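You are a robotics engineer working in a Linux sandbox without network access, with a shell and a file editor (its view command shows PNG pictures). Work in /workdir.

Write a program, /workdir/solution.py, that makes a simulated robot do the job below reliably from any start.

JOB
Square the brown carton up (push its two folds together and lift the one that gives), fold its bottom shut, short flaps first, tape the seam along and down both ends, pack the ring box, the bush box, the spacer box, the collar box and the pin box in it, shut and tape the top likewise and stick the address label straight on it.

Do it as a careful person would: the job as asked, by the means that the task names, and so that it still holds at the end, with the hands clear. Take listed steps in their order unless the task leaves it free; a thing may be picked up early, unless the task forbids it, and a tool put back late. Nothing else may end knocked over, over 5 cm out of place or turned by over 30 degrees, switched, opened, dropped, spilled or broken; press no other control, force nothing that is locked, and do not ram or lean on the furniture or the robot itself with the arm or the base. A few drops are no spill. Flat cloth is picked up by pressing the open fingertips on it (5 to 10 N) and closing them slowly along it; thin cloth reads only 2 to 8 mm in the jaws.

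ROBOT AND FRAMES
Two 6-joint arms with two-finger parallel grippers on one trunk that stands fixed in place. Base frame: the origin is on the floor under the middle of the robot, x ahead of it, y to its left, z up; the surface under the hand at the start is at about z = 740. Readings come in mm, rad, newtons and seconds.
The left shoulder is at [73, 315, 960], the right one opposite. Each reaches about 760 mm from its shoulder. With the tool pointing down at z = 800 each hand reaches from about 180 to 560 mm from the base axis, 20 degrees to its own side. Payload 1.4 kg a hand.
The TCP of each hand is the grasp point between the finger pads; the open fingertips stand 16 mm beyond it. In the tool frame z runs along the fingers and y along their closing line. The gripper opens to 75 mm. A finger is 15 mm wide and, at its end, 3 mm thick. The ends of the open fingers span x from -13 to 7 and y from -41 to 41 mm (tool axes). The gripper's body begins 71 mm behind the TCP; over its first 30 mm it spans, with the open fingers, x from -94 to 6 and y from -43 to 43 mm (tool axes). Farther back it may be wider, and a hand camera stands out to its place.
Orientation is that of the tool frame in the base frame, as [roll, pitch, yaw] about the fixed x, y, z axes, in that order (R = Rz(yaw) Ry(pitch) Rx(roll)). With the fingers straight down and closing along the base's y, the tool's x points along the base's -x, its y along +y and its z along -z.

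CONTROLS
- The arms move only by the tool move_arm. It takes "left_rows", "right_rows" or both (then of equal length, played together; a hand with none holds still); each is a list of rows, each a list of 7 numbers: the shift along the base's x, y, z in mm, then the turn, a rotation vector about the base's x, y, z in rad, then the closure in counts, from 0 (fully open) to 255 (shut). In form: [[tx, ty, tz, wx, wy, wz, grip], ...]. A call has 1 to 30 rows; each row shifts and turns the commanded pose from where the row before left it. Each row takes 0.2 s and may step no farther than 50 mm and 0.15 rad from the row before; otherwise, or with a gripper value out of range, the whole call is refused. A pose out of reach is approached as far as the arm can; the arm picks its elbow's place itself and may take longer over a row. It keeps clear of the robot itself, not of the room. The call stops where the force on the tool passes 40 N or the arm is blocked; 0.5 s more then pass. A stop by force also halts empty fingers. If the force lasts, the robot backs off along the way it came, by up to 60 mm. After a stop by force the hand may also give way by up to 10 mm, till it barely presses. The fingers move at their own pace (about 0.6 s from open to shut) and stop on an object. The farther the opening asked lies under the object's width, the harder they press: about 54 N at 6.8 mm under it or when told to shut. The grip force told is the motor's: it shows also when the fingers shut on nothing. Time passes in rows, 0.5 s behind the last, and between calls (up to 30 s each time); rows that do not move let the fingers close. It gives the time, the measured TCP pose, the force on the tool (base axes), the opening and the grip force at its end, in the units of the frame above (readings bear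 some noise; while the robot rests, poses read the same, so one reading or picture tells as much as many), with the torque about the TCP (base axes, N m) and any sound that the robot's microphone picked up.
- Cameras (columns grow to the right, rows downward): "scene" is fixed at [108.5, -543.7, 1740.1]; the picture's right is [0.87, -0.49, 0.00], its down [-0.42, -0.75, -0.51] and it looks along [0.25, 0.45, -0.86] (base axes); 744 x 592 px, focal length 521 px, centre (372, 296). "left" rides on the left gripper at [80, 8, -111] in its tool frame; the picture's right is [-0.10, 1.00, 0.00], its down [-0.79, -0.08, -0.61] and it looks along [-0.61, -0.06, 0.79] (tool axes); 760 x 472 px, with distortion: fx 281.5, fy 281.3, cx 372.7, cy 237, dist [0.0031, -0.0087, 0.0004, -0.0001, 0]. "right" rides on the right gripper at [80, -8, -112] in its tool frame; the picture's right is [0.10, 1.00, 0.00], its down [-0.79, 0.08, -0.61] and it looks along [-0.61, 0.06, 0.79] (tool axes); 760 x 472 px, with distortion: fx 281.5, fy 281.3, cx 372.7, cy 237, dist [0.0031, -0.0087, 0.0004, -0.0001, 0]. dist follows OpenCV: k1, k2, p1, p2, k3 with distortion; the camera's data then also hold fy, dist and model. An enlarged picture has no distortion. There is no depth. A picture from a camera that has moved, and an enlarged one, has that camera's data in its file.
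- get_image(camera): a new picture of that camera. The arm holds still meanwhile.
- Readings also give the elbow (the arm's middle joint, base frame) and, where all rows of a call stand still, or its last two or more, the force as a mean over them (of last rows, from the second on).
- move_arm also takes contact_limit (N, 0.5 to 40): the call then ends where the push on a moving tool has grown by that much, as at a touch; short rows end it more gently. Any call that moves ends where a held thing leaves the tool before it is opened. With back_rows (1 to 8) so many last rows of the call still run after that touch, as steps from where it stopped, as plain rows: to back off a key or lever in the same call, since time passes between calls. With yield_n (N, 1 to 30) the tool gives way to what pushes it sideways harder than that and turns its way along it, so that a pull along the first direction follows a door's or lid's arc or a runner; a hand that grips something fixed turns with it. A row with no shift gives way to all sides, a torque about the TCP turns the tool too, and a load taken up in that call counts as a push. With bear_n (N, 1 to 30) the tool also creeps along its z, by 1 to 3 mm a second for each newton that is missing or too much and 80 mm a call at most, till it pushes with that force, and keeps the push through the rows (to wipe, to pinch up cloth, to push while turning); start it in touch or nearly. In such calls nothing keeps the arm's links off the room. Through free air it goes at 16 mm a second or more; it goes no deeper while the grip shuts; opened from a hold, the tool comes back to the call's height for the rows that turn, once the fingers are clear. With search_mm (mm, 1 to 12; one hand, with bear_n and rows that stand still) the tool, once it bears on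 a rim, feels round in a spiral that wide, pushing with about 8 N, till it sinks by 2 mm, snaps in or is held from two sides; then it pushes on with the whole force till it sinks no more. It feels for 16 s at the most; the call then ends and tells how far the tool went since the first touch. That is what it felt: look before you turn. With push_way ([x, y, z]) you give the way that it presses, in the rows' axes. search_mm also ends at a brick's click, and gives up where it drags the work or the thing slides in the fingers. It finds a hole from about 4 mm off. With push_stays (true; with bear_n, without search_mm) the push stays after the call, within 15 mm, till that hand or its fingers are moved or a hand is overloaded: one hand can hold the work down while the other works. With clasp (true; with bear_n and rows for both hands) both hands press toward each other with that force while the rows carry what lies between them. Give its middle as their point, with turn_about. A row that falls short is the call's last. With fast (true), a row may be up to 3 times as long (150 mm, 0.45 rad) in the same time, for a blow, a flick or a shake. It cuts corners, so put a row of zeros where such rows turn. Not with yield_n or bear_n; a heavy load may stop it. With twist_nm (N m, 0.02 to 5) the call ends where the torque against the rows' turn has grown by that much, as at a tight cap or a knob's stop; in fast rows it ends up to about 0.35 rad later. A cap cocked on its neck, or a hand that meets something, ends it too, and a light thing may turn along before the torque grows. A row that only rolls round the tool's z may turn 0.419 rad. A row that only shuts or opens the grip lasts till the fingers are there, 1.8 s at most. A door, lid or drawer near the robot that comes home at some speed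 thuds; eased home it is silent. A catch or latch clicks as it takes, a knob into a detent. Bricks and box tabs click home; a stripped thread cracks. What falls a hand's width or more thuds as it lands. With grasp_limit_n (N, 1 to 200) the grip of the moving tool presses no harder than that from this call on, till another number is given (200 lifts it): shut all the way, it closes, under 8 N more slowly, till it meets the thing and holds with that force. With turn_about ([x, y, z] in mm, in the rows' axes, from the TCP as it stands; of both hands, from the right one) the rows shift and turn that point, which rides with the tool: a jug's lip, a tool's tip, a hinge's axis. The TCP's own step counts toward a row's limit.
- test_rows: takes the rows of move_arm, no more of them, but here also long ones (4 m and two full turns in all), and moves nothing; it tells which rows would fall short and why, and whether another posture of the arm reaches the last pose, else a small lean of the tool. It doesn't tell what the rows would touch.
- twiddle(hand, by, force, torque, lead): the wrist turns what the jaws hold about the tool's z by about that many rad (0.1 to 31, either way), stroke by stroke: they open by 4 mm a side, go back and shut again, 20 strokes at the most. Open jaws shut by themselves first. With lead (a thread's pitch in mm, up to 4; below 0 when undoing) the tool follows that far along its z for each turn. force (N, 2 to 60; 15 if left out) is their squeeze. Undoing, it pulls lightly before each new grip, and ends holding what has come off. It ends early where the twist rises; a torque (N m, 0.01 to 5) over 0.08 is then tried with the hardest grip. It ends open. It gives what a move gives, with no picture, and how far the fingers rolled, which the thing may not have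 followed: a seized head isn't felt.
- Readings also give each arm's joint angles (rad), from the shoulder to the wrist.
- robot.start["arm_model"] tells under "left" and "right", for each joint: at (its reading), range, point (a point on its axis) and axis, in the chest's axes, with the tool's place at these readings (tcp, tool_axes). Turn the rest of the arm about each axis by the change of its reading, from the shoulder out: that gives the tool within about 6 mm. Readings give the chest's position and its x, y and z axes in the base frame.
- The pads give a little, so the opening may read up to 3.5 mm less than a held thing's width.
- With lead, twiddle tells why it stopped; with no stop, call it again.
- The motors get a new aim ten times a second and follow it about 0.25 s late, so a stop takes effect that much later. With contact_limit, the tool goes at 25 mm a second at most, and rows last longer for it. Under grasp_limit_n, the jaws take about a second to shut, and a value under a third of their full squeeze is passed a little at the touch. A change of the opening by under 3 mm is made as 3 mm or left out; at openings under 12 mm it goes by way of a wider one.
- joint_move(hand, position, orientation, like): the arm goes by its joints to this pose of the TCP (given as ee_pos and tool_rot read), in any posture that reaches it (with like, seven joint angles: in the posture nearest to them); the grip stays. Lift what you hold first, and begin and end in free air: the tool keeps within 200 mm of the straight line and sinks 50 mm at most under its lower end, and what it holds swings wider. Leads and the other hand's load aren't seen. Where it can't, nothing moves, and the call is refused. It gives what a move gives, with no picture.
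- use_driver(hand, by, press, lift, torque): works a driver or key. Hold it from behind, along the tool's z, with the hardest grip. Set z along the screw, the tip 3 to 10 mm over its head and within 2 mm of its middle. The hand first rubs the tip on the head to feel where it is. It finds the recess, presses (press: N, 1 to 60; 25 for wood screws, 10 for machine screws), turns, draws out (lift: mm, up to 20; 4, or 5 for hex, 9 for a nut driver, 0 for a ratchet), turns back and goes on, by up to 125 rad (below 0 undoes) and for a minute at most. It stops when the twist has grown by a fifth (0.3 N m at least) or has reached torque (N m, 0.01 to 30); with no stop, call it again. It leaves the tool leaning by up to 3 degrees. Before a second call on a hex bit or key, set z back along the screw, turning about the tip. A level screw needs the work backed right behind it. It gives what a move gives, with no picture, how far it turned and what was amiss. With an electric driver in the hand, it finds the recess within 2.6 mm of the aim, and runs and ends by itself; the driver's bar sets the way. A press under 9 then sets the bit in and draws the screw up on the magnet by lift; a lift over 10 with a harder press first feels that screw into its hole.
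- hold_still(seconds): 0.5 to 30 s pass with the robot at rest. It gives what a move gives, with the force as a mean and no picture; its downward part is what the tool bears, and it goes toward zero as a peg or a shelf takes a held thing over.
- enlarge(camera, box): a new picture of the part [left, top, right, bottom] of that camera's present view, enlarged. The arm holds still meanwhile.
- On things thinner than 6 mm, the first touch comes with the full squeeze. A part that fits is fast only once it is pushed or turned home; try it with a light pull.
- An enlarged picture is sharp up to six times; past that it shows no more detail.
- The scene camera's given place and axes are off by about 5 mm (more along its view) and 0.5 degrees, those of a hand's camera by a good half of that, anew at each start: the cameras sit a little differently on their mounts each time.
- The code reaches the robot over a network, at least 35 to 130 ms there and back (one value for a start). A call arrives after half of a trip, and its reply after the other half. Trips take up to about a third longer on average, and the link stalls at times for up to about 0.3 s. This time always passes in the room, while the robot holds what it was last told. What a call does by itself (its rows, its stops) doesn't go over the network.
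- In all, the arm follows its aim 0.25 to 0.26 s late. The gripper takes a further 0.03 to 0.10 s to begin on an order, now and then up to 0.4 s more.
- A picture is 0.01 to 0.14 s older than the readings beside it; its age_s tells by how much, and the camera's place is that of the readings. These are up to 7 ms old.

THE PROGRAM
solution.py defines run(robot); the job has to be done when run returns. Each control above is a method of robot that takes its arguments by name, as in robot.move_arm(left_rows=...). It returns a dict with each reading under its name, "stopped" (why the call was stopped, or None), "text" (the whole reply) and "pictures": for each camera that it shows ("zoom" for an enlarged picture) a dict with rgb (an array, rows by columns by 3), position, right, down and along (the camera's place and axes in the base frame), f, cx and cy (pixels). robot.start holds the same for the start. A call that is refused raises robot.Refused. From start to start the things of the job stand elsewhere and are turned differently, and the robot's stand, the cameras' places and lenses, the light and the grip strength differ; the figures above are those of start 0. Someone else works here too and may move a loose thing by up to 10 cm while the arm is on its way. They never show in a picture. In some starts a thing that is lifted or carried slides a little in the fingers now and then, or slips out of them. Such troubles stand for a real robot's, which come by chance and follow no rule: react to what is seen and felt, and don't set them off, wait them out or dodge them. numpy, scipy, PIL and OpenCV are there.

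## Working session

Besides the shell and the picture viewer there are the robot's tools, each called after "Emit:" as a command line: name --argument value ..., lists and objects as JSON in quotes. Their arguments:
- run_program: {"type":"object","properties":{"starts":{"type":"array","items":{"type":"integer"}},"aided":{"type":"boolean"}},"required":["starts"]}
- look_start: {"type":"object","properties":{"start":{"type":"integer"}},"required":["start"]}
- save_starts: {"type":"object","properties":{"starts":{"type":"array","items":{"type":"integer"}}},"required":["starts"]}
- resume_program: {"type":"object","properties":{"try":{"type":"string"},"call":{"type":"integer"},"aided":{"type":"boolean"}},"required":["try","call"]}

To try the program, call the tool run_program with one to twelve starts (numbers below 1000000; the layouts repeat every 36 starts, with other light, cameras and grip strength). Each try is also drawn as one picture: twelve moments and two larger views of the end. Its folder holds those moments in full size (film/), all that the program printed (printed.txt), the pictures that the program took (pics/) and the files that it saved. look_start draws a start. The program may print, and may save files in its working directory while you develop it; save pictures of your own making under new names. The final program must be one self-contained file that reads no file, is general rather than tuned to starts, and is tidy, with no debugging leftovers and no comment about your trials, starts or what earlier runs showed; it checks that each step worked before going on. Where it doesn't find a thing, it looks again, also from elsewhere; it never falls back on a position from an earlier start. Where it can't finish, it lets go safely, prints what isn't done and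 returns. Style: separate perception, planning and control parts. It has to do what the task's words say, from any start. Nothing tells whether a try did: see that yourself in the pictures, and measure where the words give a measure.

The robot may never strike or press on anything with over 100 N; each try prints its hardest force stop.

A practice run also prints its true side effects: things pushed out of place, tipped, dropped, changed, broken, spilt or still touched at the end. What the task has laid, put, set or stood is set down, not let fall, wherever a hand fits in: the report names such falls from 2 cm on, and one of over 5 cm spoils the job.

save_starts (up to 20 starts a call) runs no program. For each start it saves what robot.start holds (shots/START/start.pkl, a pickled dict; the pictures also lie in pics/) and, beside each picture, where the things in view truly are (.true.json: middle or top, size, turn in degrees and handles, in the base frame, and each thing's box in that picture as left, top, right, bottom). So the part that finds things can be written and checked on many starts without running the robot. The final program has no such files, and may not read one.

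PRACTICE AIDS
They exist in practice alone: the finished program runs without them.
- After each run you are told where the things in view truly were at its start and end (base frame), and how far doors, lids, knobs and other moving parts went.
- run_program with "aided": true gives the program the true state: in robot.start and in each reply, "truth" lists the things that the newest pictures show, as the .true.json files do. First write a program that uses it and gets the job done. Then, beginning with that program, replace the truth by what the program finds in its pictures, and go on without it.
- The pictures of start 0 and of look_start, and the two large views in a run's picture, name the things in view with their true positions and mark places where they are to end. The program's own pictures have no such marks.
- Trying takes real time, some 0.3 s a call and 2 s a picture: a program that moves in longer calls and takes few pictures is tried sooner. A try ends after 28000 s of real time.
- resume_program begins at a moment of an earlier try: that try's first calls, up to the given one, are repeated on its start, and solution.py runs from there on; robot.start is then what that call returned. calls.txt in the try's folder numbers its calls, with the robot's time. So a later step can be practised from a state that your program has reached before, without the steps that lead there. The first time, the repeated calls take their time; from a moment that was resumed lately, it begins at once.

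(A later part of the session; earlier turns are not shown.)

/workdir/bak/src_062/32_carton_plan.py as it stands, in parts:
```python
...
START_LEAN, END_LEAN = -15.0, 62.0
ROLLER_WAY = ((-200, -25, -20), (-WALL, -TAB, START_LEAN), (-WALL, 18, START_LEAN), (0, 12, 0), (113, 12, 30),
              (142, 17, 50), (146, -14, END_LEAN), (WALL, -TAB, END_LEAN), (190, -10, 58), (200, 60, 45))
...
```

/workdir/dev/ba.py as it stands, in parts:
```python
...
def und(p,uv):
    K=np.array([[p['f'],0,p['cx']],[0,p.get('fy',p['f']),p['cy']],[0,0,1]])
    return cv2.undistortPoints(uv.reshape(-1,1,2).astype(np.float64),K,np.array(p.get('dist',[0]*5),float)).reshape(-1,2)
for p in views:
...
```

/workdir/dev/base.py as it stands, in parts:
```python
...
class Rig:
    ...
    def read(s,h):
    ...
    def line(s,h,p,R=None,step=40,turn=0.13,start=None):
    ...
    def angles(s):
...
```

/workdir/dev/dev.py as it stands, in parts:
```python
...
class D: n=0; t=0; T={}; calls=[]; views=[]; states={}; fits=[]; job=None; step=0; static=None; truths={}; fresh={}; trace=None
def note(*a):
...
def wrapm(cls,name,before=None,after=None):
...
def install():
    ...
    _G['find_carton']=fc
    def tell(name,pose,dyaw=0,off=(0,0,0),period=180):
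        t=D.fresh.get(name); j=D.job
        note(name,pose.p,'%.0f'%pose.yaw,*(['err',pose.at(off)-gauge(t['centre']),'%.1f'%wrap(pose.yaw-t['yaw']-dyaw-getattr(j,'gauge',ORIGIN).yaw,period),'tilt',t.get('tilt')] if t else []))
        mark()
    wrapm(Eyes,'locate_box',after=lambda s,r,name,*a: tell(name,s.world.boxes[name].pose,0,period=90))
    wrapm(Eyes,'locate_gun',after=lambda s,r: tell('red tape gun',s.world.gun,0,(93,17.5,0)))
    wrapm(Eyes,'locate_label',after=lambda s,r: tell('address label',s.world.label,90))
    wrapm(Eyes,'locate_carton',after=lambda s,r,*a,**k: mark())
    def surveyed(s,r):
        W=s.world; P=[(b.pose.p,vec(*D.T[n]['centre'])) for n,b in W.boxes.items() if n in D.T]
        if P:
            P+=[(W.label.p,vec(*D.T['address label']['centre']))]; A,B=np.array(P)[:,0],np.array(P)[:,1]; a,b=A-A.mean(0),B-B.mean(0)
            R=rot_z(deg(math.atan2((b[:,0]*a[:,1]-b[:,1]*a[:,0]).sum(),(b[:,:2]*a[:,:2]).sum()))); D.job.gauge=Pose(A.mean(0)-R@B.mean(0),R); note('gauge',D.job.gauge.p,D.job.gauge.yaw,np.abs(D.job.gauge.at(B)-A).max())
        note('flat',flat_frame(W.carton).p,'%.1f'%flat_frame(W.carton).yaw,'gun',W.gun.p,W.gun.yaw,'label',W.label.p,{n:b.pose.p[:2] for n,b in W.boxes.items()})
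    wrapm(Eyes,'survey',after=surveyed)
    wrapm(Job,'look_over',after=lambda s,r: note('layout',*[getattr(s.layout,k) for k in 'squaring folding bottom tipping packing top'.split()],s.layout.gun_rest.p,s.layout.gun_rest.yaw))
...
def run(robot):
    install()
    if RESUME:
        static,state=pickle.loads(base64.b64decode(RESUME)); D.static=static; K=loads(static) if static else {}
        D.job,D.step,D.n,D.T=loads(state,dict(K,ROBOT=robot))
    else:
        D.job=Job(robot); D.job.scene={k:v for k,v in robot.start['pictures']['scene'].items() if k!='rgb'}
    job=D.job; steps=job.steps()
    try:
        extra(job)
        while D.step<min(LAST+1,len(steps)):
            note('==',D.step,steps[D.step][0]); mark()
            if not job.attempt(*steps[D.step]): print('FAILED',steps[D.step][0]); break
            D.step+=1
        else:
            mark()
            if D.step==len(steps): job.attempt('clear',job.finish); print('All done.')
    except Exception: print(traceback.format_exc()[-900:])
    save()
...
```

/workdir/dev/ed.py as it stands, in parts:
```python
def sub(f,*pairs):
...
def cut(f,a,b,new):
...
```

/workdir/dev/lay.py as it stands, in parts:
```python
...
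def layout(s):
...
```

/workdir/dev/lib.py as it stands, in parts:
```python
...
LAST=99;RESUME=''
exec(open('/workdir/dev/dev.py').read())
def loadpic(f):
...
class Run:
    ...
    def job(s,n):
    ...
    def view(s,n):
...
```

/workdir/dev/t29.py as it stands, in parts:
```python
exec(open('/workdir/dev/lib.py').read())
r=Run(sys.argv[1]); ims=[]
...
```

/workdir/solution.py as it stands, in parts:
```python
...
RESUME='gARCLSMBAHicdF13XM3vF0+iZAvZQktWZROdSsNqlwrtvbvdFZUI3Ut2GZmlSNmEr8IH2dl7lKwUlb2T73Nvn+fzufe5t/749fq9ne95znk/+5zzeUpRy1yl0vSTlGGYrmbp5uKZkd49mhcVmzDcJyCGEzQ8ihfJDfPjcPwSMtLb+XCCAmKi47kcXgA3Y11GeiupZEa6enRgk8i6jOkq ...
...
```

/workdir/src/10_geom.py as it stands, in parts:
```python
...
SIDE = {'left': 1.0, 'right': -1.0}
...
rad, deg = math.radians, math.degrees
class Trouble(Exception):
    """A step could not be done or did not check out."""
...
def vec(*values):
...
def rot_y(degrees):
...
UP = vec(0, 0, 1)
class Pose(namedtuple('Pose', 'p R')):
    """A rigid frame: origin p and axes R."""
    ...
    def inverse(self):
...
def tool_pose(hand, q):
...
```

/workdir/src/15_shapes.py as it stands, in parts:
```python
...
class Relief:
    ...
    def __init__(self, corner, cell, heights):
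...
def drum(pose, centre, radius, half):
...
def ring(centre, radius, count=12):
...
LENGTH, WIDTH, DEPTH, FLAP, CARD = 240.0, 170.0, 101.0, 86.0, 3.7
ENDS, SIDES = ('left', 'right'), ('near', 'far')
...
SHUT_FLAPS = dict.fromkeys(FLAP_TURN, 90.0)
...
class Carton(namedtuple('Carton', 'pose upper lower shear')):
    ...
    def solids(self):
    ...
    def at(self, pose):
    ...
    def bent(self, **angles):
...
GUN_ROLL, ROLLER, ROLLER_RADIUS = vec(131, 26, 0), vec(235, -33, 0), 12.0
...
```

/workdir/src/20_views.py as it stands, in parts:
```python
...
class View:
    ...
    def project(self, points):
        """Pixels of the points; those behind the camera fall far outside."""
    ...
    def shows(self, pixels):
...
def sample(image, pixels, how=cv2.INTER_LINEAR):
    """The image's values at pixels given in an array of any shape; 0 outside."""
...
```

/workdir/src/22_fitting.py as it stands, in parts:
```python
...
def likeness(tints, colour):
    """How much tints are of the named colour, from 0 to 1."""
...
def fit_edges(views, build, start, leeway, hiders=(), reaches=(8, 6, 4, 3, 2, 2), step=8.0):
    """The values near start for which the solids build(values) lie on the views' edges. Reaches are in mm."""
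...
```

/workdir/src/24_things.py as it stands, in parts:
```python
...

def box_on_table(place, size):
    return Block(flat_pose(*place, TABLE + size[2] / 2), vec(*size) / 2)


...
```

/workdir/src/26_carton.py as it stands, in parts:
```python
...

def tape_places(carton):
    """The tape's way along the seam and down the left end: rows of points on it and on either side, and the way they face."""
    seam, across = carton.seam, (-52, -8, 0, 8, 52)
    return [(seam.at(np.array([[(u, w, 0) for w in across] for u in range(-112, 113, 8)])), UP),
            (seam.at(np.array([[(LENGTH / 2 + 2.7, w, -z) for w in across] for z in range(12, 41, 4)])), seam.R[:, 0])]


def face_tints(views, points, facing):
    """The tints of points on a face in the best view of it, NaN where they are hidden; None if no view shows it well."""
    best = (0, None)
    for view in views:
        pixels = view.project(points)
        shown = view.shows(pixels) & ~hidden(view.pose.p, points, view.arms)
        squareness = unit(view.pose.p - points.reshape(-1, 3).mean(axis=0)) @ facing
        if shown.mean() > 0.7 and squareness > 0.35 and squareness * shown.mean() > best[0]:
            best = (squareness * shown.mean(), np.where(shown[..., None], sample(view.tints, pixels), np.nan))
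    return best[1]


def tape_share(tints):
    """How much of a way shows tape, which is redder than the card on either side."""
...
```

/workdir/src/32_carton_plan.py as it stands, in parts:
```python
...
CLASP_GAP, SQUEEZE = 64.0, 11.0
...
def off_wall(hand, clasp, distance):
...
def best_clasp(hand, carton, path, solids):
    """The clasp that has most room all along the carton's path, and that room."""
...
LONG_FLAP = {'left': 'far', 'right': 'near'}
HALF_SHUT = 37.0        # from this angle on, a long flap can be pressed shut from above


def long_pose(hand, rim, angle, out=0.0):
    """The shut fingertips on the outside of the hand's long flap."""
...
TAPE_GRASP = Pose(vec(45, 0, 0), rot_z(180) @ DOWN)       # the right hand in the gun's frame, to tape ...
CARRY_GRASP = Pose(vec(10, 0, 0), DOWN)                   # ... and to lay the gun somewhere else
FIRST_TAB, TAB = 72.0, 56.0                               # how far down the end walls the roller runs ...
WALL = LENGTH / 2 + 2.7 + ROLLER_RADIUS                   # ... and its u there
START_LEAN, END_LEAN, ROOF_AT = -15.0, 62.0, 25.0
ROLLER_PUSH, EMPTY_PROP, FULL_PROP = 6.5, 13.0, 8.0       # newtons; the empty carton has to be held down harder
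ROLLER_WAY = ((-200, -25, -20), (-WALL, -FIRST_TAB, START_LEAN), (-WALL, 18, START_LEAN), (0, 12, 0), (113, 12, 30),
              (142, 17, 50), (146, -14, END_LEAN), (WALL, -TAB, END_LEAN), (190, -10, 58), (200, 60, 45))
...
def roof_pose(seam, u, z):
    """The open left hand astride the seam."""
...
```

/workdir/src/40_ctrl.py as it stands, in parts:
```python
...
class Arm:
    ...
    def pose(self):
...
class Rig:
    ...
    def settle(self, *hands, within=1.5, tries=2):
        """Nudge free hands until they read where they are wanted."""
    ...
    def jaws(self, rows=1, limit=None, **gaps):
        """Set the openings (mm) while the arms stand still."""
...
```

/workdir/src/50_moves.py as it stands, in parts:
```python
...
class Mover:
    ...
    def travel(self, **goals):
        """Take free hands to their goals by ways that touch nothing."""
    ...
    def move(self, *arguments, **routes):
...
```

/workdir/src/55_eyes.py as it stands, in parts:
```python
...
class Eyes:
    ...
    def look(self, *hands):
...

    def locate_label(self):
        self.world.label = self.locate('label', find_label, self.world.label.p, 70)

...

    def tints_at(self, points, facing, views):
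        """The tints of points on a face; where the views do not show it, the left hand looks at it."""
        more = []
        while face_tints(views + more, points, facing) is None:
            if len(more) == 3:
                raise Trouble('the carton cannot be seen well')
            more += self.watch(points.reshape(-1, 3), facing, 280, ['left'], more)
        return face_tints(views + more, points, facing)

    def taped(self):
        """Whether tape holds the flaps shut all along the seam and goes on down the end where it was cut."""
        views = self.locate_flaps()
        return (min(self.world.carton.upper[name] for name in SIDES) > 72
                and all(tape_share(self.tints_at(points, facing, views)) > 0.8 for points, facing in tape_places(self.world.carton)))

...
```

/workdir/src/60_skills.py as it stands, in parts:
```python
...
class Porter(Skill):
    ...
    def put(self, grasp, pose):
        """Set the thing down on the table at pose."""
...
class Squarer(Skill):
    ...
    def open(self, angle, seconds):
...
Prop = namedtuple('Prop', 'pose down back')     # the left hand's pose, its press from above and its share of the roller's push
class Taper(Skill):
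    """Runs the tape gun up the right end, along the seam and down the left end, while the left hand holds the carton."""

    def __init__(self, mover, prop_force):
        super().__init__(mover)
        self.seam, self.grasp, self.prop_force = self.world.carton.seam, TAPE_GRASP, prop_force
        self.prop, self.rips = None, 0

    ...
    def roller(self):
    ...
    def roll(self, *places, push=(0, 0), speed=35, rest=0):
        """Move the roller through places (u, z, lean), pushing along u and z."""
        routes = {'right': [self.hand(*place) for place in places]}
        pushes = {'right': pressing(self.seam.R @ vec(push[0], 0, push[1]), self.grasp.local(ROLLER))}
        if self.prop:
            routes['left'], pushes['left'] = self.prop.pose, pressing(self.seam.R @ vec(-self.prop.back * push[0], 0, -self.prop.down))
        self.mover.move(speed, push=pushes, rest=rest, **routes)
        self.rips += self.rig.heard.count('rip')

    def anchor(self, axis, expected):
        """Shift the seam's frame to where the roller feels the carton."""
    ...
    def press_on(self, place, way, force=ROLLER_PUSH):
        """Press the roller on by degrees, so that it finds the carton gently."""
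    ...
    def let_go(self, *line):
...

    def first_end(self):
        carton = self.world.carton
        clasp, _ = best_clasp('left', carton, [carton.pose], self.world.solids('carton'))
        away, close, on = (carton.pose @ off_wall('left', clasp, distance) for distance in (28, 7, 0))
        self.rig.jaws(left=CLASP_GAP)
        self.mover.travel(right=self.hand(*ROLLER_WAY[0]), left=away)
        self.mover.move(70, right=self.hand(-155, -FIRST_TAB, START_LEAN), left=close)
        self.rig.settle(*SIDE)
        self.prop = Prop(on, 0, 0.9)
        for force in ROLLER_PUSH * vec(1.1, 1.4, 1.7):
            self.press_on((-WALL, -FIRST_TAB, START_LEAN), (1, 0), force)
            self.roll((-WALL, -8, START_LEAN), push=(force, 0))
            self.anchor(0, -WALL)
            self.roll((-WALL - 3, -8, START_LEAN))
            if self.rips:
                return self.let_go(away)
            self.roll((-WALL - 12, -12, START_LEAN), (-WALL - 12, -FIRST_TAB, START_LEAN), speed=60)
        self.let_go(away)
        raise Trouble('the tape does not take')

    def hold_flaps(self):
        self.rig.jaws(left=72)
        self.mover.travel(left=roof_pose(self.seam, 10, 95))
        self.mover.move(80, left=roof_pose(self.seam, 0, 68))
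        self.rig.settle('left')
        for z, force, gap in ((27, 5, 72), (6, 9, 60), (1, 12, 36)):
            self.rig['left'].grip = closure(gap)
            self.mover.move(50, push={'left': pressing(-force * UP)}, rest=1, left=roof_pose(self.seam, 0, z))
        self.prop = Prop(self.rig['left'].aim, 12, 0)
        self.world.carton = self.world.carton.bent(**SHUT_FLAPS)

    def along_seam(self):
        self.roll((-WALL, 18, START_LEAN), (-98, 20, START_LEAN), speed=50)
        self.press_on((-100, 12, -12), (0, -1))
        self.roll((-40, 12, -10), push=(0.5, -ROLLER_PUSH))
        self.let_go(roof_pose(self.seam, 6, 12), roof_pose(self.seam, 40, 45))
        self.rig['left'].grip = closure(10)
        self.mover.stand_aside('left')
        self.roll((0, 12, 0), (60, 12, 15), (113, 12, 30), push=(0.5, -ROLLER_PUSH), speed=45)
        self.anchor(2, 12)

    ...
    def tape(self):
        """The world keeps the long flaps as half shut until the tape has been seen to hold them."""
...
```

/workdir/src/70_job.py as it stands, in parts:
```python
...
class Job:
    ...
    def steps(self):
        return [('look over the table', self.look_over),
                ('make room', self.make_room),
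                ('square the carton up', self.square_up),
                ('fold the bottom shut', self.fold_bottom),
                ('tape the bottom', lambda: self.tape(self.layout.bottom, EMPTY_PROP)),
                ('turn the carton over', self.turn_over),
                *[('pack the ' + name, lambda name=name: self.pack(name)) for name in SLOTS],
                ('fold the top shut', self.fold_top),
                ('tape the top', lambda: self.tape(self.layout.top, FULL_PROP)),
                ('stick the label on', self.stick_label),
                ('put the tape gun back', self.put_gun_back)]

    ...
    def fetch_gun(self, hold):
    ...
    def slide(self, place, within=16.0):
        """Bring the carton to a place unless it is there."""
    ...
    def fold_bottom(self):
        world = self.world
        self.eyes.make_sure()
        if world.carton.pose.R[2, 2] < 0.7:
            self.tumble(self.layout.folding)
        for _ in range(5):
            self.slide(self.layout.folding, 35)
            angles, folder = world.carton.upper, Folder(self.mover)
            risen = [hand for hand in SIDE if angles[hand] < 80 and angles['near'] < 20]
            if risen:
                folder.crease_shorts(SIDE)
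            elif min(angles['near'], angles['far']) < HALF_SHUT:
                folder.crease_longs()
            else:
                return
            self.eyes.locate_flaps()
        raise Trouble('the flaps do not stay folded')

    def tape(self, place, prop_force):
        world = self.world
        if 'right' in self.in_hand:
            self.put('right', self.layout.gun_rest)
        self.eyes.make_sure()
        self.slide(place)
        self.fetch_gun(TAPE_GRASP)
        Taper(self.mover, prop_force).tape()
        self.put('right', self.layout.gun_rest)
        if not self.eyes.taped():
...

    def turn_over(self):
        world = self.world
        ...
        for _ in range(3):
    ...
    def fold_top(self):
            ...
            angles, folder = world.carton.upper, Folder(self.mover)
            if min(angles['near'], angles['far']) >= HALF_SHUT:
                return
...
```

```bash
cd /workdir && cat dev/ed.py && python3 - <<'E'
exec(open('dev/ed.py').read())
sub('24','''def box_on_table(place, size):''','''def find_hold(view, tool, hold):
    """Where the hand at tool holds the gun, if that is near to hold: the gun may slide and turn between the pads."""
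    def slid(values):
        return hold @ Pose(vec(values[0], 0, 0), rot_y(values[1]))

    def hub(values):
        return [drum(tool @ slid(values).inverse(), GUN_ROLL, 37.5, 27)]

    values = fit_edges([view], hub, (0, 0), (8, 10), reaches=(6, 4, 3, 2, 1.5, 1.5), step=3.0)
    inside, outside = (view.project(hub(values)[0].pose.at(ring((0, 0, 27), radius, 60))) for radius in (31, 45))
    red = [likeness(sample(view.tints, pixels[view.shows(pixels)]), 'red').mean() for pixels in (inside, outside)]
    return slid(values) if abs(values[0]) < 10 and abs(values[1]) < 4 and red[0] > red[1] + 0.4 else None


def box_on_table(place, size):''')
cut('26','def tape_places(carton):','def face_tints','''def tape_places(carton):
    """The tape's way along the seam and down the ends: rows of points on it and on either side, the way they face and who can see them."""
    seam, across = carton.seam, (-52, -8, 0, 8, 52)
    return [(seam.at(np.array([[(u, w, 0) for w in across] for u in range(-112, 113, 8)])), UP, 'left')] + [
        (seam.at(np.array([[(side * (LENGTH / 2 + 2.7), w, -z) for w in across] for z in range(12, 41, 4)])), side * seam.R[:, 0], hand)
        for hand, side in SIDE.items()]


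''')
sub('55','''    def tints_at(self, points, facing, views):
        """The tints of points on a face; where the views do not show it, the left hand looks at it."""''','''    def tints_at(self, points, facing, hand, views):
        """The tints of points on a face; where the views do not show it, the hand looks at it."""''',
"facing, 280, ['left'], more)","facing, 280, [hand], more)",
'''all along the seam and goes on down the end where it was cut."""''','''all along the seam and goes on down both ends."""''',
"all(tape_share(self.tints_at(points, facing, views)) > 0.8 for points, facing in tape_places(self.world.carton)))","all(tape_share(self.tints_at(*place, views)) > 0.8 for place in tape_places(self.world.carton)))",
'''    def locate_label(self):''','''    def gun_hold(self):
        """Where the right hand now holds the gun."""
        hold = find_hold(*self.look('right'), self.rig['right'].pose, TAPE_GRASP)
        if not hold:
            raise Trouble('the tape gun has shifted in the fingers')
        return hold

    def locate_label(self):''')
sub('32',"FIRST_TAB, TAB = 72.0, 56.0                               # how far down the end walls the roller runs ...","FIRST_TOUCH, TAB = 36.0, 60.0                             # how far down the end walls the roller is set on and runs ...",
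"(-WALL, -FIRST_TAB, START_LEAN)","(-WALL, -TAB, START_LEAN)")
cut('60','    def first_end(self):','    def hold_flaps','''    def first_end(self):
        carton = self.world.carton
        clasp, _ = best_clasp('left', carton, [carton.pose], self.world.solids('carton'))
        away, close, on = (carton.pose @ off_wall('left', clasp, distance) for distance in (28, 7, 0))
        self.rig.jaws(left=CLASP_GAP)
        self.mover.travel(right=self.hand(*ROLLER_WAY[0]), left=away)
        self.grasp = self.eyes.gun_hold()
        self.mover.move(70, right=self.hand(-155, -FIRST_TOUCH, START_LEAN), left=close)
        self.rig.settle(*SIDE)
        self.prop = Prop(on, 0, 0.9)
        for force in ROLLER_PUSH * vec(1.1, 1.5):
            self.press_on((-WALL, -FIRST_TOUCH, START_LEAN), (1, 0), force)
            self.roll((-WALL, -TAB, START_LEAN), push=(force, 0))
            self.roll((-WALL, -8, START_LEAN), push=(force, 0))
            self.anchor(0, -WALL)
            self.roll((-WALL - 3, -8, START_LEAN))
            if self.rips:
                return self.let_go(away)
            self.roll((-WALL - 12, -12, START_LEAN), (-WALL - 12, -FIRST_TOUCH, START_LEAN), speed=60)
        self.give_up(away)

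''')
sub('60','''    def __init__(self, mover, prop_force):
        super().__init__(mover)
        self.seam, self.grasp, self.prop_force = self.world.carton.seam, TAPE_GRASP, prop_force
        self.prop, self.rips = None, 0''','''    def __init__(self, eyes, prop_force):
        super().__init__(eyes.mover)
        self.eyes, self.seam, self.grasp, self.prop_force = eyes, self.world.carton.seam, TAPE_GRASP, prop_force
        self.prop, self.rips = None, 0''',
"        self.rips += self.rig.heard.count('rip')\n","        self.rips = 0 if 'snap' in self.rig.heard else self.rips + self.rig.heard.count('rip')\n",
'''    def first_end(self):''','''    def give_up(self, *line):
        """Take the gun off, then the left hand along the line."""
        self.roll((min(self.roller[0], -WALL), max(self.roller[2], -FIRST_TOUCH) + 15, START_LEAN), ROLLER_WAY[0][:1] + (30, START_LEAN), speed=60)
        self.let_go(*line)
        raise Trouble('the tape does not take')

    def first_end(self):''',
'''        self.roll((-WALL, 18, START_LEAN), (-98, 20, START_LEAN), speed=50)
        self.press_on((-100, 12, -12), (0, -1))
        self.roll((-40, 12, -10), push=(0.5, -ROLLER_PUSH))
''','''        rips = self.rips
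        self.roll((-WALL, 18, START_LEAN), (-98, 20, START_LEAN), speed=50)
        self.press_on((-100, 12, -12), (0, -1))
        self.roll((-40, 12, -10), push=(0.5, -ROLLER_PUSH))
        if self.rips <= rips:
            self.give_up(roof_pose(self.seam, 0, 40), roof_pose(self.seam, 10, 95))
''')
cut('70','    def tape(self, place, prop_force):','    def turn_over','''    def tape(self, fold, place, prop_force):
        """Tape the upper seam at the place; fold is the step that leaves its flaps half shut."""
        world = self.world
        if 'right' in self.in_hand:
            self.put('right', self.layout.gun_rest)
        if self.eyes.sure or not self.eyes.taped():
            if not world.carton.half_shut:
                fold()
            self.slide(place)
            self.fetch_gun(TAPE_GRASP)
            Taper(self.eyes, prop_force).tape()
            self.put('right', self.layout.gun_rest)
            if not self.eyes.taped():
                raise Trouble('the tape is not whole')
        world.carton = world.carton.bent(**SHUT_FLAPS)

''')
sub('70',"self.tape(self.layout.bottom, EMPTY_PROP)","self.tape(self.fold_bottom, self.layout.bottom, EMPTY_PROP)","self.tape(self.layout.top, FULL_PROP)","self.tape(self.fold_top, self.layout.top, FULL_PROP)",
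"            elif min(angles['near'], angles['far']) < HALF_SHUT:","            elif not world.carton.half_shut:",
"            if min(angles['near'], angles['far']) >= HALF_SHUT:","            if world.carton.half_shut:")
E
sed -n 1,106p src/26_carton.py; grep -n "class Carton" -A75 src/15_shapes.py; grep -n "def ring" -A4 src/*.py
```

```text
def sub(f,*pairs):
    f='/workdir/'+(f if '/' in f else 'src/'+[x for x in __import__('os').listdir('/workdir/src') if x.startswith(f)][0]); s=open(f).read()
    for a,b in zip(pairs[::2],pairs[1::2]):
        assert s.count(a)==1,(f,s.count(a),a); s=s.replace(a,b)
    open(f,'w').write(s)
def cut(f,a,b,new):
    "replace from the start of a up to the start of b (None: the end)"
    f='/workdir/'+(f if '/' in f else 'src/'+[x for x in __import__('os').listdir('/workdir/src') if x.startswith(f)][0]); s=open(f).read()
    assert s.count(a)==1,(f,s.count(a),a); i=s.index(a); j=len(s) if b is None else s.index(b,i+1); open(f,'w').write(s[:i]+new+s[j:])


# =============================================================================
# Perception: the opened carton
# =============================================================================

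SHRINK = 4
FLAP_ANGLES = {**dict.fromkeys(ENDS, np.arange(-80, 125, 8)), **dict.fromkeys(SIDES, np.arange(-12, 96, 6))}


def outline(view, solids):
    """Where the solids are in a view made smaller by SHRINK."""
    mask = np.zeros((view.rgb.shape[0] // SHRINK, view.rgb.shape[1] // SHRINK), np.uint8)
    for solid in solids:
        local = view.pose.local(solid.corners)
        if local[:, 2].max() > 20:
            pixels = (view.centre + 0.5 + view.f * local[:, :2] / np.maximum(local[:, 2:], 20)) / SHRINK - 0.5
            cv2.fillConvexPoly(mask, cv2.convexHull(np.int32(8 * pixels)), 1, shift=3)
    return mask


def card_map(view):
    """Above 0 where the view shows card or tape, below 0 where it shows something else."""
    card = (np.maximum(likeness(view.tints, 'card'), likeness(view.tints, 'tape')) - 0.5) * view.usable
    blocked = cv2.dilate(outline(view, view.arms), np.ones((3, 3)))
    return cv2.resize(card, blocked.shape[::-1], interpolation=cv2.INTER_AREA) * (1 - blocked)


def climb(worth, start, steps):
    """The values near start at which worth is highest."""
    values, best = start, worth(start)
    for scale in (1, 1, 0.5, 0.5, 0.25):
        for step in np.diag(scale * steps)[steps > 0]:
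            for way in (step, -step):
                before = best
                while (trial := worth(values + way)) > best:
                    values, best = values + way, trial
                if best > before:
                    break
    return values


def aligned(view, solids, hiders):
    """The view with its camera moved by the little that puts the solids on its edges."""
    def moved(values):
        turn = rot_x(values[3]) @ rot_y(values[4]) @ rot_z(values[5])
        return Pose(view.pose.p + values[:3] - turn @ view.pose.p, turn)

    def build(values):
        return [solid._replace(pose=moved(values) @ solid.pose) for solid in solids]

    out = copy(view)
    out.pose = moved(fit_edges([view], build, np.zeros(6), (2.5, 2.5, 2.5, 0.5, 0.5, 0.5), hiders, (5, 3, 2), 16.0)).inverse() @ view.pose
    return out


def find_carton(views, guesses, loose, hiders=()):
    """The carton that the views show, near one of the guesses, and how well it fits, from 0 to 1.

    Loose tells by how many degrees the shear and the upper flaps may be off; the others are about as guessed."""
    maps = [card_map(view) for view in views]

    def overlap(carton):
        solids = carton.solids()
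        return sum(float((card * outline(view, solids)).sum()) for view, card in zip(views, maps))

    guess = max(guesses, key=overlap)
    start = np.r_[guess.place, guess.shear, [guess.upper[name] for name in FLAP_TURN], 0, 0, 0]
    leeway = np.r_[25, 25, 8, [loose.get(name, 1.5) for name in ('shear', *FLAP_TURN)], 1.5, 0.5, 0.5]

    def build(values):
        carton = guess._replace(shear=max(values[3], FLAT - 90)).moved(values[:3]).bent(**dict(zip(FLAP_TURN, values[4:8])))
        return carton.at(Pose(carton.pose.p + values[8] * UP, rot_x(values[9]) @ rot_y(values[10]) @ carton.pose.R))

    def refined(views, values):
        return fit_edges(views, lambda values: build(values).solids(), values, leeway, hiders, (6, 4, 3, 2), 12.0)

    def scanned(views, values):
        """The same values with each loose flap at the angle that the views bear out best."""
        def evidence(trial):
            carton = build(trial)
            support, count = edge_support(views, carton.solids(), (), 16.0, 2.0)
            return (support - 0.55) * count + 0.05 * overlap(carton) - 0.05 * np.abs(trial - start)[4:8].sum()

        for name in SIDES + ENDS:
            index = 4 + list(FLAP_TURN).index(name)
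            if name in loose:
                covered = name in ENDS and max(values[4], values[6]) > 28
                angles = [max(90, values[index])] if covered else np.r_[values[index], FLAP_ANGLES[name]]
                values = max((np.r_[values[:index], angle, values[index + 1:]] for angle in angles), key=evidence)
        return values

    steps = np.r_[10, 10, 4, np.where(leeway[3:8] > 2, leeway[3:8] / 2, 0), 0, 0, 0]
    values = climb(lambda values: overlap(build(values)) - 3 * (((values - start) / leeway) ** 2).sum(), start, steps)
    for _ in range(3):
        values = refined(views, values)
        sharper = [aligned(view, build(values).solids(), hiders) for view in views]
        before, values = values, scanned(sharper, values)
        if np.abs(values - before).max() < 7:
            break
    carton = build(refined(sharper, values))
    inside = np.concatenate([card[outline(view, carton.solids()) > 0] for view, card in zip(views, maps)])
    brown = (inside > 0).sum() / (np.count_nonzero(inside) + 50)
    return carton, min(edge_support(sharper, carton.solids(), hiders, 12.0)[0] / 0.75, brown)


156:class Carton(namedtuple('Carton', 'pose upper lower shear')):
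157-    """The opened carton. Its frame lies amid the walls: x across, y along, z toward the upper flaps.
158-
159-    A flap's angle is 0 in line with its wall and 90 when shut; shear is how far the walls are from square."""
160-
161-    def panels(self):
162-        """Walls and flaps by name."""
163-        out = {}
164-        for name, turn in FLAP_TURN.items():
165-            if name in ENDS:
166-                wall, half = Pose(rot_z(turn) @ vec(LENGTH / 2 + 0.8, 0, 0), rot_z(turn + self.shear)), WIDTH / 2
167-            else:
168-                wall, half = Pose(rot_z(turn + self.shear) @ vec(WIDTH / 2 + 0.8, 0, 0), rot_z(turn)), LENGTH / 2
169-            wall = self.pose @ wall
170-            out[name] = block(wall, (-CARD / 2, -half - 1, -DEPTH / 2), (CARD / 2, half + 1, DEPTH / 2))
171-            hinge = DEPTH / 2 - (CARD if name in ENDS else 0)
172-            for end, way, angles in (('upper', 1, self.upper), ('lower', -1, self.lower)):
173-                flap = wall @ Pose(vec(0, 0, way * hinge), rot_y(-way * angles[name]))
174-                out[end + ' ' + name] = block(flap, (-CARD / 2, 2 - half, 0), (CARD / 2, half - 2, way * FLAP))
175-        return out
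176-
177-    def solids(self):
178-        return list(self.panels().values())
179-
180-    def at(self, pose):
181-        return self._replace(pose=pose)
182-
183-    def bent(self, **angles):
184-        return self._replace(upper={**self.upper, **angles})
185-
186-    def rested(self):
187-        """The same carton with its lowest point on the table."""
188-        low = min(panel.pose.p[2] - np.abs(panel.pose.R[2]) @ panel.half for panel in self.solids())
189-        return self.at(self.pose.shifted(0, 0, TABLE - low))
190-
191-    @property
192-    def place(self):
193-        """Where it stands: x, y and the yaw of its length from the base's y."""
194-        return vec(*self.pose.p[:2], deg(math.atan2(-self.pose.R[0, 1], self.pose.R[1, 1])))
195-
196-    def moved(self, place, tilt=0.0):
197-        """The same carton at another place, tipped forward about its length by tilt."""
198-        turn = rot_z(place[2]) @ rot_y(tilt) @ rot_z(-self.place[2])
199-        return self.at(Pose(vec(*place[:2], TABLE), turn @ self.pose.R)).rested()
200-
201-    def inverted(self):
202-        """The same carton, described with its lower flaps as the upper ones."""
203-        upper, lower = ({**angles, 'near': angles['far'], 'far': angles['near']} for angles in (self.lower, self.upper))
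204-        return Carton(self.pose @ Pose(np.zeros(3), rot_y(180)), upper, lower, -self.shear)
205-
206-    @property
207-    def rim(self):
208-        """The frame at the hinges of the upper short flaps."""
209-        return Pose(self.pose.at(0, 0, DEPTH / 2 - CARD), self.pose.R)
210-
211-    @property
212-    def seam(self):
213-        """The frame on the shut upper flaps, x along the seam toward the left."""
214-        return Pose(self.pose.at(0, 0, DEPTH / 2 + CARD / 2), self.pose.R @ rot_z(90))
215-
216-
217-def raised(flat, angle):
218-    """The carton with its end walls raised by angle from where it lay flat; its bottom flaps are the upper ones."""
219-    middle = Pose(vec(0, -WIDTH / 2 * cos(angle), 0), rot_y(-90))
220-    return Carton(flat @ middle, STRAIGHT_FLAPS, STRAIGHT_FLAPS, angle - 90).rested()
221-
222-
223-def flat_frame(carton):
224-    """The frame of the wall that a lying carton rests on."""
225-    return flat_pose(*carton.place) @ Pose(vec(0, -WIDTH / 2 * sin(carton.shear), 0), np.eye(3))
226-
227-
228-def flat_solids(flat):
229-    """The flat carton; its frame lies amid the long wall on the table, y toward the left."""
230-    return [block(flat, (-137, -290, 0), (137, 121, 9))]
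231-
src/15_shapes.py:76:def ring(centre, radius, count=12):
src/15_shapes.py-77-    a = np.linspace(0, 2 * math.pi, count, endpoint=False)
src/15_shapes.py-78-    return np.asarray(centre, float) + radius * np.column_stack([np.cos(a), np.sin(a), 0 * a])
src/15_shapes.py-79-
src/15_shapes.py-80-
```

```bash
cd /workdir && python3 - <<'E'
exec(open('dev/ed.py').read())
sub('60',"        self.roll((min(self.roller[0], -WALL), max(self.roller[2], -FIRST_TOUCH) + 15, START_LEAN), ROLLER_WAY[0][:1] + (30, START_LEAN), speed=60)\n","        self.roll((-200, 35, START_LEAN), speed=60)\n")
sub('32',"HALF_SHUT = 37.0        # from this angle on, a long flap can be pressed shut from above\n","")
sub('15','''    @property
    def rim(self):''','''    @property
    def half_shut(self):
        return min(self.upper[name] for name in SIDES) >= HALF_SHUT

    @property
    def rim(self):''','''class Carton(namedtuple''','''HALF_SHUT = 37.0        # from this angle on, a long flap can be pressed shut from above


class Carton(namedtuple''')
sub('dev/dev.py',"    job=D.job; steps=job.steps()\n","    job=D.job; steps=job.steps()\n    if RESUME: job.eyes.sure=False\n",
"    wrapm(Eyes,'locate_carton',","    wrapm(Eyes,'gun_hold',after=lambda s,r: note('hold',r.p,'%.1f'%deg(math.asin(r.R[0,2])),'true tilt',D.fresh.get('red tape gun',{}).get('tilt')))\n    wrapm(Eyes,'locate_carton',")
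exec(open('dev/lib.py').read())
r=Run('088_start1')
for n in [640,644,669,755,813]:
    v=r.view(n); j=r.job(n); arm=j.rig['right']; tool=tool_pose('right',v.read+arm.fault[:6]+v.bend)
    h=find_hold(v,tool,TAPE_GRASP); print(h and h.p, [find_hold(v,tool@Pose(vec(0,0,0),rot_y(a)),TAPE_GRASP) is not None for a in (-25,-18,-12,-6,-3,3,6,12,18,25)])
E
grep -n "^HALF_SHUT" -B4 src/15_shapes.py; grep -n "^LONG_FLAP" -A4 src/32*; python3 dev/build.py 14 - 083_start1 622
```

```text
[44.9  0.   0. ] [False, False, False, False, True, True, False, False, False, False]
[46.2 -0.   0. ] [False, False, True, True, True, True, True, False, False, False]
[45.9 -0.   0. ] [False, True, True, False, False, True, True, False, False, False]
[40.7  0.   0. ] [False, False, False, False, True, True, False, False, False, False]
[44.7  0.   0. ] [False, False, True, True, False, True, True, False, False, False]
152-STRAIGHT_FLAPS = dict.fromkeys(FLAP_TURN, 0.0)
153-FLAT = 2.0      # how far the end walls are raised while the carton lies flat
154-
155-
156:HALF_SHUT = 37.0        # from this angle on, a long flap can be pressed shut from above
155:LONG_FLAP = {'left': 'far', 'right': 'near'}
156-
157-
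158-def long_pose(hand, rim, angle, out=0.0):
159-    """The shut fingertips on the outside of the hand's long flap."""
/workdir/runs/083_start1 105008
```

```bash
cd /workdir && python3 - <<'E'
exec(open('dev/ed.py').read())
sub('15',"lies flat\n\n\nHALF_SHUT = 37.0        #","lies flat\nHALF_SHUT = 37.0    #","FLAT = 2.0      #","FLAT = 2.0          #")
E
python3 dev/build.py 14 - 083_start1 622
```

```text
/workdir/runs/083_start1 105008
```

Emit:
resume_program --try "083_start1" --call 622 --aided true

```text
start 1: the program ran to its end; ended at 1551 s after 230 calls; force stops 0; side effects: order gun is still touched; picture: runs/089_start1/film.png
truly, at the start (base frame, mm): brown carton middle [441.0, 65.0, 742.0], turned -90.0 degrees; ring box middle [463.0, 315.0, 760.0], turned 2.0 degrees; brown carton inside top [397.0, 65.0, 828.0], turned -90.0 degrees; bush box middle [372.0, 427.0, 757.0], turned 162.0 degrees; spacer box middle [546.0, 300.0, 755.0], turned 70.0 degrees; collar box middle [467.0, 410.0, 756.0], turned 5.0 degrees; pin box middle [531.0, -488.0, 754.0], turned 36.0 degrees; address label middle [664.0, 286.0, 815.0], turned -88.0 degrees; brown carton back bottom flap middle [347.0, -105.0, 752.0], turned to 0.0 degrees (shut 90.0, open 0.0); brown carton front bottom flap middle [347.0, 65.0, 742.0], turned to 0.0 degrees (shut 90.0, open 0.0); brown carton right bottom flap middle [350.0, -140.0, 745.0], turned to -0.0 degrees (shut 90.0, open 0.0); brown carton left bottom flap middle [352.0, 100.0, 749.0], turned to 0.0 degrees (shut 90.0, open 0.0); brown carton back wall middle [440.0, -105.0, 752.0], turned to 178.0 degrees (shut 90.0, open 0.0); brown carton left wall middle [441.0, 100.0, 749.0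], turned to 2.0 degrees (shut 90.0, open 0.0); brown carton back top flap middle [534.0, -106.0, 752.0], turned to 0.0 degrees (shut 90.0, open 0.0); brown carton front top flap middle [535.0, 64.0, 742.0], turned to 0.0 degrees (shut 90.0, open 0.0)
truly, at the end (base frame, mm): brown carton middle [542.0, -38.0, 792.0], turned -56.0 degrees; address label middle [664.0, 286.0, 815.0], turned -88.0 degrees; brown carton left wall middle [401.0, 14.0, 792.0], turned to 90.3 degrees (shut 90.0, open 0.0); red tape gun middle [627.0, -322.0, 997.0], turned 118.0 degrees; brown carton left top flap middle [425.0, -22.0, 841.0], turned to 87.2 degrees (shut 90.0, open 0.0); brown carton back top flap middle [423.0, -118.0, 873.0], turned to 45.4 degrees (shut 90.0, open 0.0); brown carton front top flap middle [516.0, -55.0, 874.0], turned to 45.0 degrees (shut 90.0, open 0.0); brown carton back wall middle [398.0, -135.0, 792.0], turned to 89.7 degrees (shut 90.0, open 0.0); brown carton right top flap middle [514.0, -151.0, 839.0], turned to 90.5 degrees (shut 90.0, open 0.0); brown carton right wall middle [538.0, -187.0, 792.0], turned to 90.3 degrees (shut 90.0, open 0.0); oiled paper roll middle [890.0, -400.0, 865.0], turned -90.0 degrees; twine spool middle [660.0, -520.0, 785.0], turned -90.0 degrees; label feeder middle [690.0, 286.0, 777.0], turned -88.0 degrees
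truly, parts that move: brown carton back bottom flap turns from 90 (shut) to 0 (open) degrees: 0 at the start, 0 to 90 on the way, 90 at the end; brown carton front bottom flap turns from 90 (shut) to 0 (open) degrees: 0 at the start, 0 to 0 on the way, 0 at the end; brown carton right bottom flap turns from 90 (shut) to 0 (open) degrees: -0 at the start, -0 to 89.7 on the way, 89.7 at the end; brown carton left bottom flap turns from 90 (shut) to 0 (open) degrees: 0 at the start, 0 to 89.7 on the way, 89.7 at the end; brown carton back wall turns from 90 (shut) to 0 (open) degrees: 178 at the start, 89.5 to 178 on the way, 89.7 at the end; brown carton left wall turns from 90 (shut) to 0 (open) degrees: 2 at the start, 2 to 90.5 on the way, 90.3 at the end; brown carton back top flap turns from 90 (shut) to 0 (open) degrees: 0 at the start, 0 to 90.3 on the way, 45.4 at the end; brown carton front top flap turns from 90 (shut) to 0 (open) degrees: 0 at the start, 0 to 45.2 on the way, 45 at the end
tape the top: the tape does not take
tape the top: the tape does not take
tape the top: the tape does not take
tape the top: the tape does not take
FAILED tape the top
```

```bash
cd /workdir && sed 's/np.float64//g' runs/089_start1/trace.txt | cut -c1-150 | head -56
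```

```text
 622     0s == 12 tape the top
 626  1146s carton [455.2 -86.1  33.5] z 793 up 1.00 shear -0.3 l=87 r=89 n=18 f=45 fit 0.92 moved [2.1 2.5 1.6] err [0.6 3.  0.6] | rb=90 bt=17 ft=45
 626  1146s > carry 
 640  1171s carton [417.5   0.8   0.9] z 794 up 1.00 shear -0.1 l=86 r=88 n=17 f=44 fit 0.90 moved [7.5 0.8 0.9] err [0.7 1.  1.9] | lb=90 rb=90 bt=17
 645  1181s > shut_long right
 654  1193s carton [419.2   0.4   0.8] z 792 up 1.00 shear -0.0 l=87 r=89 n=46 f=43 fit 0.93 moved [ 1.7 -0.4 -0. ] err [2.3 0.6 0.1] | lb=90 rb=90 bt
 654  1193s > carry 
 668  1219s carton [452.3 -89.   34. ] z 793 up 1.00 shear -1.1 l=88 r=89 n=46 f=44 fit 0.93 moved [-7.7 -4.  -2. ] err [-0.3  2.   0.9] | bb=90 lb=90
 673  1230s red tape gun [ 408.5 -425.3  769. ] -89 err [4.1 3.  0. ] 0.9 tilt 0
 673  1230s > pick right lean 0 gap 50 [ 408.5 -425.3  769. ]/-89  4.0 [ 426.  -524.9  769. ]
 680  1244s    gap 21.8
 680  1244s > first_end
 685  1255s hold [44.4  0.   0. ] -1.3 true tilt 90
 689  1261s    roll (-134.7, -36.0, -15.0) [2.5 0. ] [-136.8   -0.6  -39.6]
 690  1262s   ! heard: rip
 690  1262s    roll (-134.7, -36.0, -15.0) [4.6 0. ] [-133.4   -0.2  -40.4]
 691  1264s    roll (-134.7, -36.0, -15.0) [7.2 0. ] [-134.8   -0.3  -39.8]
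 692  1265s   ! heard: rip, snap, rip
 692  1265s    roll (-134.7, -60.0, -15.0) ((7.15), 0) [-135.6   -1.7  -59.4]
 693  1268s   ! heard: snap, rip, rip
 693  1268s    roll (-134.7, -8, -15.0) ((7.15), 0) [-134.3    0.6  -15.9]
 694  1269s    roll (-137.7, -8, -15.0)  [-134.8    4.6  -14.1]
 695  1270s   ! heard: snap
 695  1270s    roll (-146.7, -36.0, -15.0)  [-149.    -0.3  -36.8]
 696  1272s    roll (-134.7, -36.0, -15.0) [3.4 0. ] [-134.7    2.1  -43.4]
 697  1273s   ! heard: rip
 697  1273s    roll (-134.7, -36.0, -15.0) [6.3 0. ] [-134.8    1.1  -42.7]
 698  1274s    roll (-134.7, -36.0, -15.0) [9.8 0. ] [-133.1    0.4  -41.9]
 699  1276s   ! heard: snap, rip
 699  1276s    roll (-134.7, -60.0, -15.0) ((9.75), 0) [-132.6   -0.3  -61.4]
 700  1278s   ! heard: snap, rip, rip
 700  1278s    roll (-134.7, -8, -15.0) ((9.75), 0) [-129.6    2.   -18. ]
 701  1280s    roll (-137.7, -8, -15.0)  [-138.1    3.3  -14.3]
 702  1281s   ! heard: snap
 702  1281s    roll (-146.7, -36.0, -15.0)  [-148.1   -0.6  -37.4]
 703  1284s    roll (-200, 35, -15.0)  [-199.8   -1.5   34.6]
 704  1285s PRINT tape the top: the tape does not take
 704  1285s > recover
 704  1285s > put right lean 0 gap 50 [ 410. -420.  769.]/-90
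 717  1307s carton [453.1 -89.4  33.5] z 792 up 1.00 shear -0.7 l=88 r=89 n=43 f=45 fit 0.93 moved [ 0.9 -0.4 -0.5] err [0.6 1.6 0.1] | rb=90 bt=46 ft
 722  1318s red tape gun [ 409.3 -420.6  769. ] -90 err [3.8 3.2 0. ] 1.7 tilt 0
 722  1318s > pick right lean 0 gap 50 [ 409.3 -420.6  769. ]/-90  4.0 [ 424.5 -520.6  769. ]
 729  1332s    gap 21.8
 729  1332s > first_end
 734  1343s hold [45.5 -0.   0. ] -0.3 true tilt 90
 738  1350s    roll (-134.7, -36.0, -15.0) [2.5 0. ] [-135.9   -0.6  -38. ]
 739  1351s    roll (-134.7, -36.0, -15.0) [4.6 0. ] [-134.6   -1.   -38.2]
 740  1352s   ! heard: rip
 740  1352s    roll (-134.7, -36.0, -15.0) [7.2 0. ] [-134.2   -1.1  -38.3]
 741  1354s   ! heard: rip, snap, rip
 741  1354s    roll (-134.7, -60.0, -15.0) ((7.15), 0) [-134.    -2.7  -61.1]
 742  1356s   ! heard: snap, rip
 742  1356s    roll (-134.7, -8, -15.0) ((7.15), 0) [-132.8    0.8  -15.5]
 743  1357s    roll (-137.7, -8, -15.0)  [-135.9    1.9  -15.7]
 744  1359s   ! heard: snap
 744  1359s    roll (-146.7, -36.0, -15.0)  [-147.4   -0.6  -37. ]
```

```bash
cd /workdir && python3 - <<'E'
exec(open('dev/ed.py').read())
sub('60',"        self.rips = 0 if 'snap' in self.rig.heard else self.rips + self.rig.heard.count('rip')\n","        *cut, running = self.rig.heard.split('snap')\n        self.rips = running.count('rip') + (0 if cut else self.rips)\n",
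"            self.roll((-WALL, -TAB, START_LEAN), push=(force, 0))\n","")
s=open('src/60_skills.py').read().replace('FIRST_TOUCH','TAB'); open('src/60_skills.py','w').write(s)
sub('32',"FIRST_TOUCH, TAB = 36.0, 60.0                             # how far down the end walls the roller is set on and runs ...","TAB = 57.0                                                # how far down the end walls the roller runs ...")
E
python3 dev/build.py 14 - 089_start1 668
```

```text
/workdir/runs/089_start1 105004
```

Emit:
resume_program --try "089_start1" --call 668 --aided true

```text
start 1: the program ran to its end; ended at 1606 s after 202 calls; force stops 0; side effects: none; picture: runs/090_start1/film.png
truly, at the start (base frame, mm): brown carton middle [441.0, 65.0, 742.0], turned -90.0 degrees; ring box middle [463.0, 315.0, 760.0], turned 2.0 degrees; brown carton inside top [397.0, 65.0, 828.0], turned -90.0 degrees; bush box middle [372.0, 427.0, 757.0], turned 162.0 degrees; spacer box middle [546.0, 300.0, 755.0], turned 70.0 degrees; collar box middle [467.0, 410.0, 756.0], turned 5.0 degrees; pin box middle [531.0, -488.0, 754.0], turned 36.0 degrees; address label middle [664.0, 286.0, 815.0], turned -88.0 degrees; brown carton back bottom flap middle [347.0, -105.0, 752.0], turned to 0.0 degrees (shut 90.0, open 0.0); brown carton front bottom flap middle [347.0, 65.0, 742.0], turned to 0.0 degrees (shut 90.0, open 0.0); brown carton right bottom flap middle [350.0, -140.0, 745.0], turned to -0.0 degrees (shut 90.0, open 0.0); brown carton left bottom flap middle [352.0, 100.0, 749.0], turned to 0.0 degrees (shut 90.0, open 0.0); brown carton back wall middle [440.0, -105.0, 752.0], turned to 178.0 degrees (shut 90.0, open 0.0); brown carton left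 wall middle [441.0, 100.0, 749.0], turned to 2.0 degrees (shut 90.0, open 0.0); brown carton back top flap middle [534.0, -106.0, 752.0], turned to 0.0 degrees (shut 90.0, open 0.0); brown carton front top flap middle [535.0, 64.0, 742.0], turned to 0.0 degrees (shut 90.0, open 0.0)
truly, at the end (base frame, mm): brown carton middle [540.0, -37.0, 792.0], turned -56.0 degrees; address label middle [436.0, -107.0, 845.0], turned -146.0 degrees; delivery note pad middle [580.0, 520.0, 746.0], turned -93.0 degrees; twine spool middle [680.0, -532.0, 785.0], turned -72.0 degrees; red tape gun middle [575.0, -288.0, 769.0], turned 15.0 degrees
truly, parts that move: brown carton back bottom flap turns from 90 (shut) to 0 (open) degrees: 0 at the start, 0 to 90 on the way, 90 at the end; brown carton front bottom flap turns from 90 (shut) to 0 (open) degrees: 0 at the start, 0 to 0 on the way, 0 at the end; brown carton right bottom flap turns from 90 (shut) to 0 (open) degrees: -0 at the start, -0 to 89.7 on the way, 89.7 at the end; brown carton left bottom flap turns from 90 (shut) to 0 (open) degrees: 0 at the start, 0 to 89.7 on the way, 89.7 at the end; brown carton back wall turns from 90 (shut) to 0 (open) degrees: 178 at the start, 89.5 to 178 on the way, 89.6 at the end; brown carton left wall turns from 90 (shut) to 0 (open) degrees: 2 at the start, 2 to 90.5 on the way, 90.4 at the end; brown carton back top flap turns from 90 (shut) to 0 (open) degrees: 0 at the start, 0 to 90.3 on the way, 90.1 at the end; brown carton front top flap turns from 90 (shut) to 0 (open) degrees: 0 at the start, 0 to 90.3 on the way, 90.1 at the end
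tape the top: the tape gun has shifted in the fingers
All done.
```

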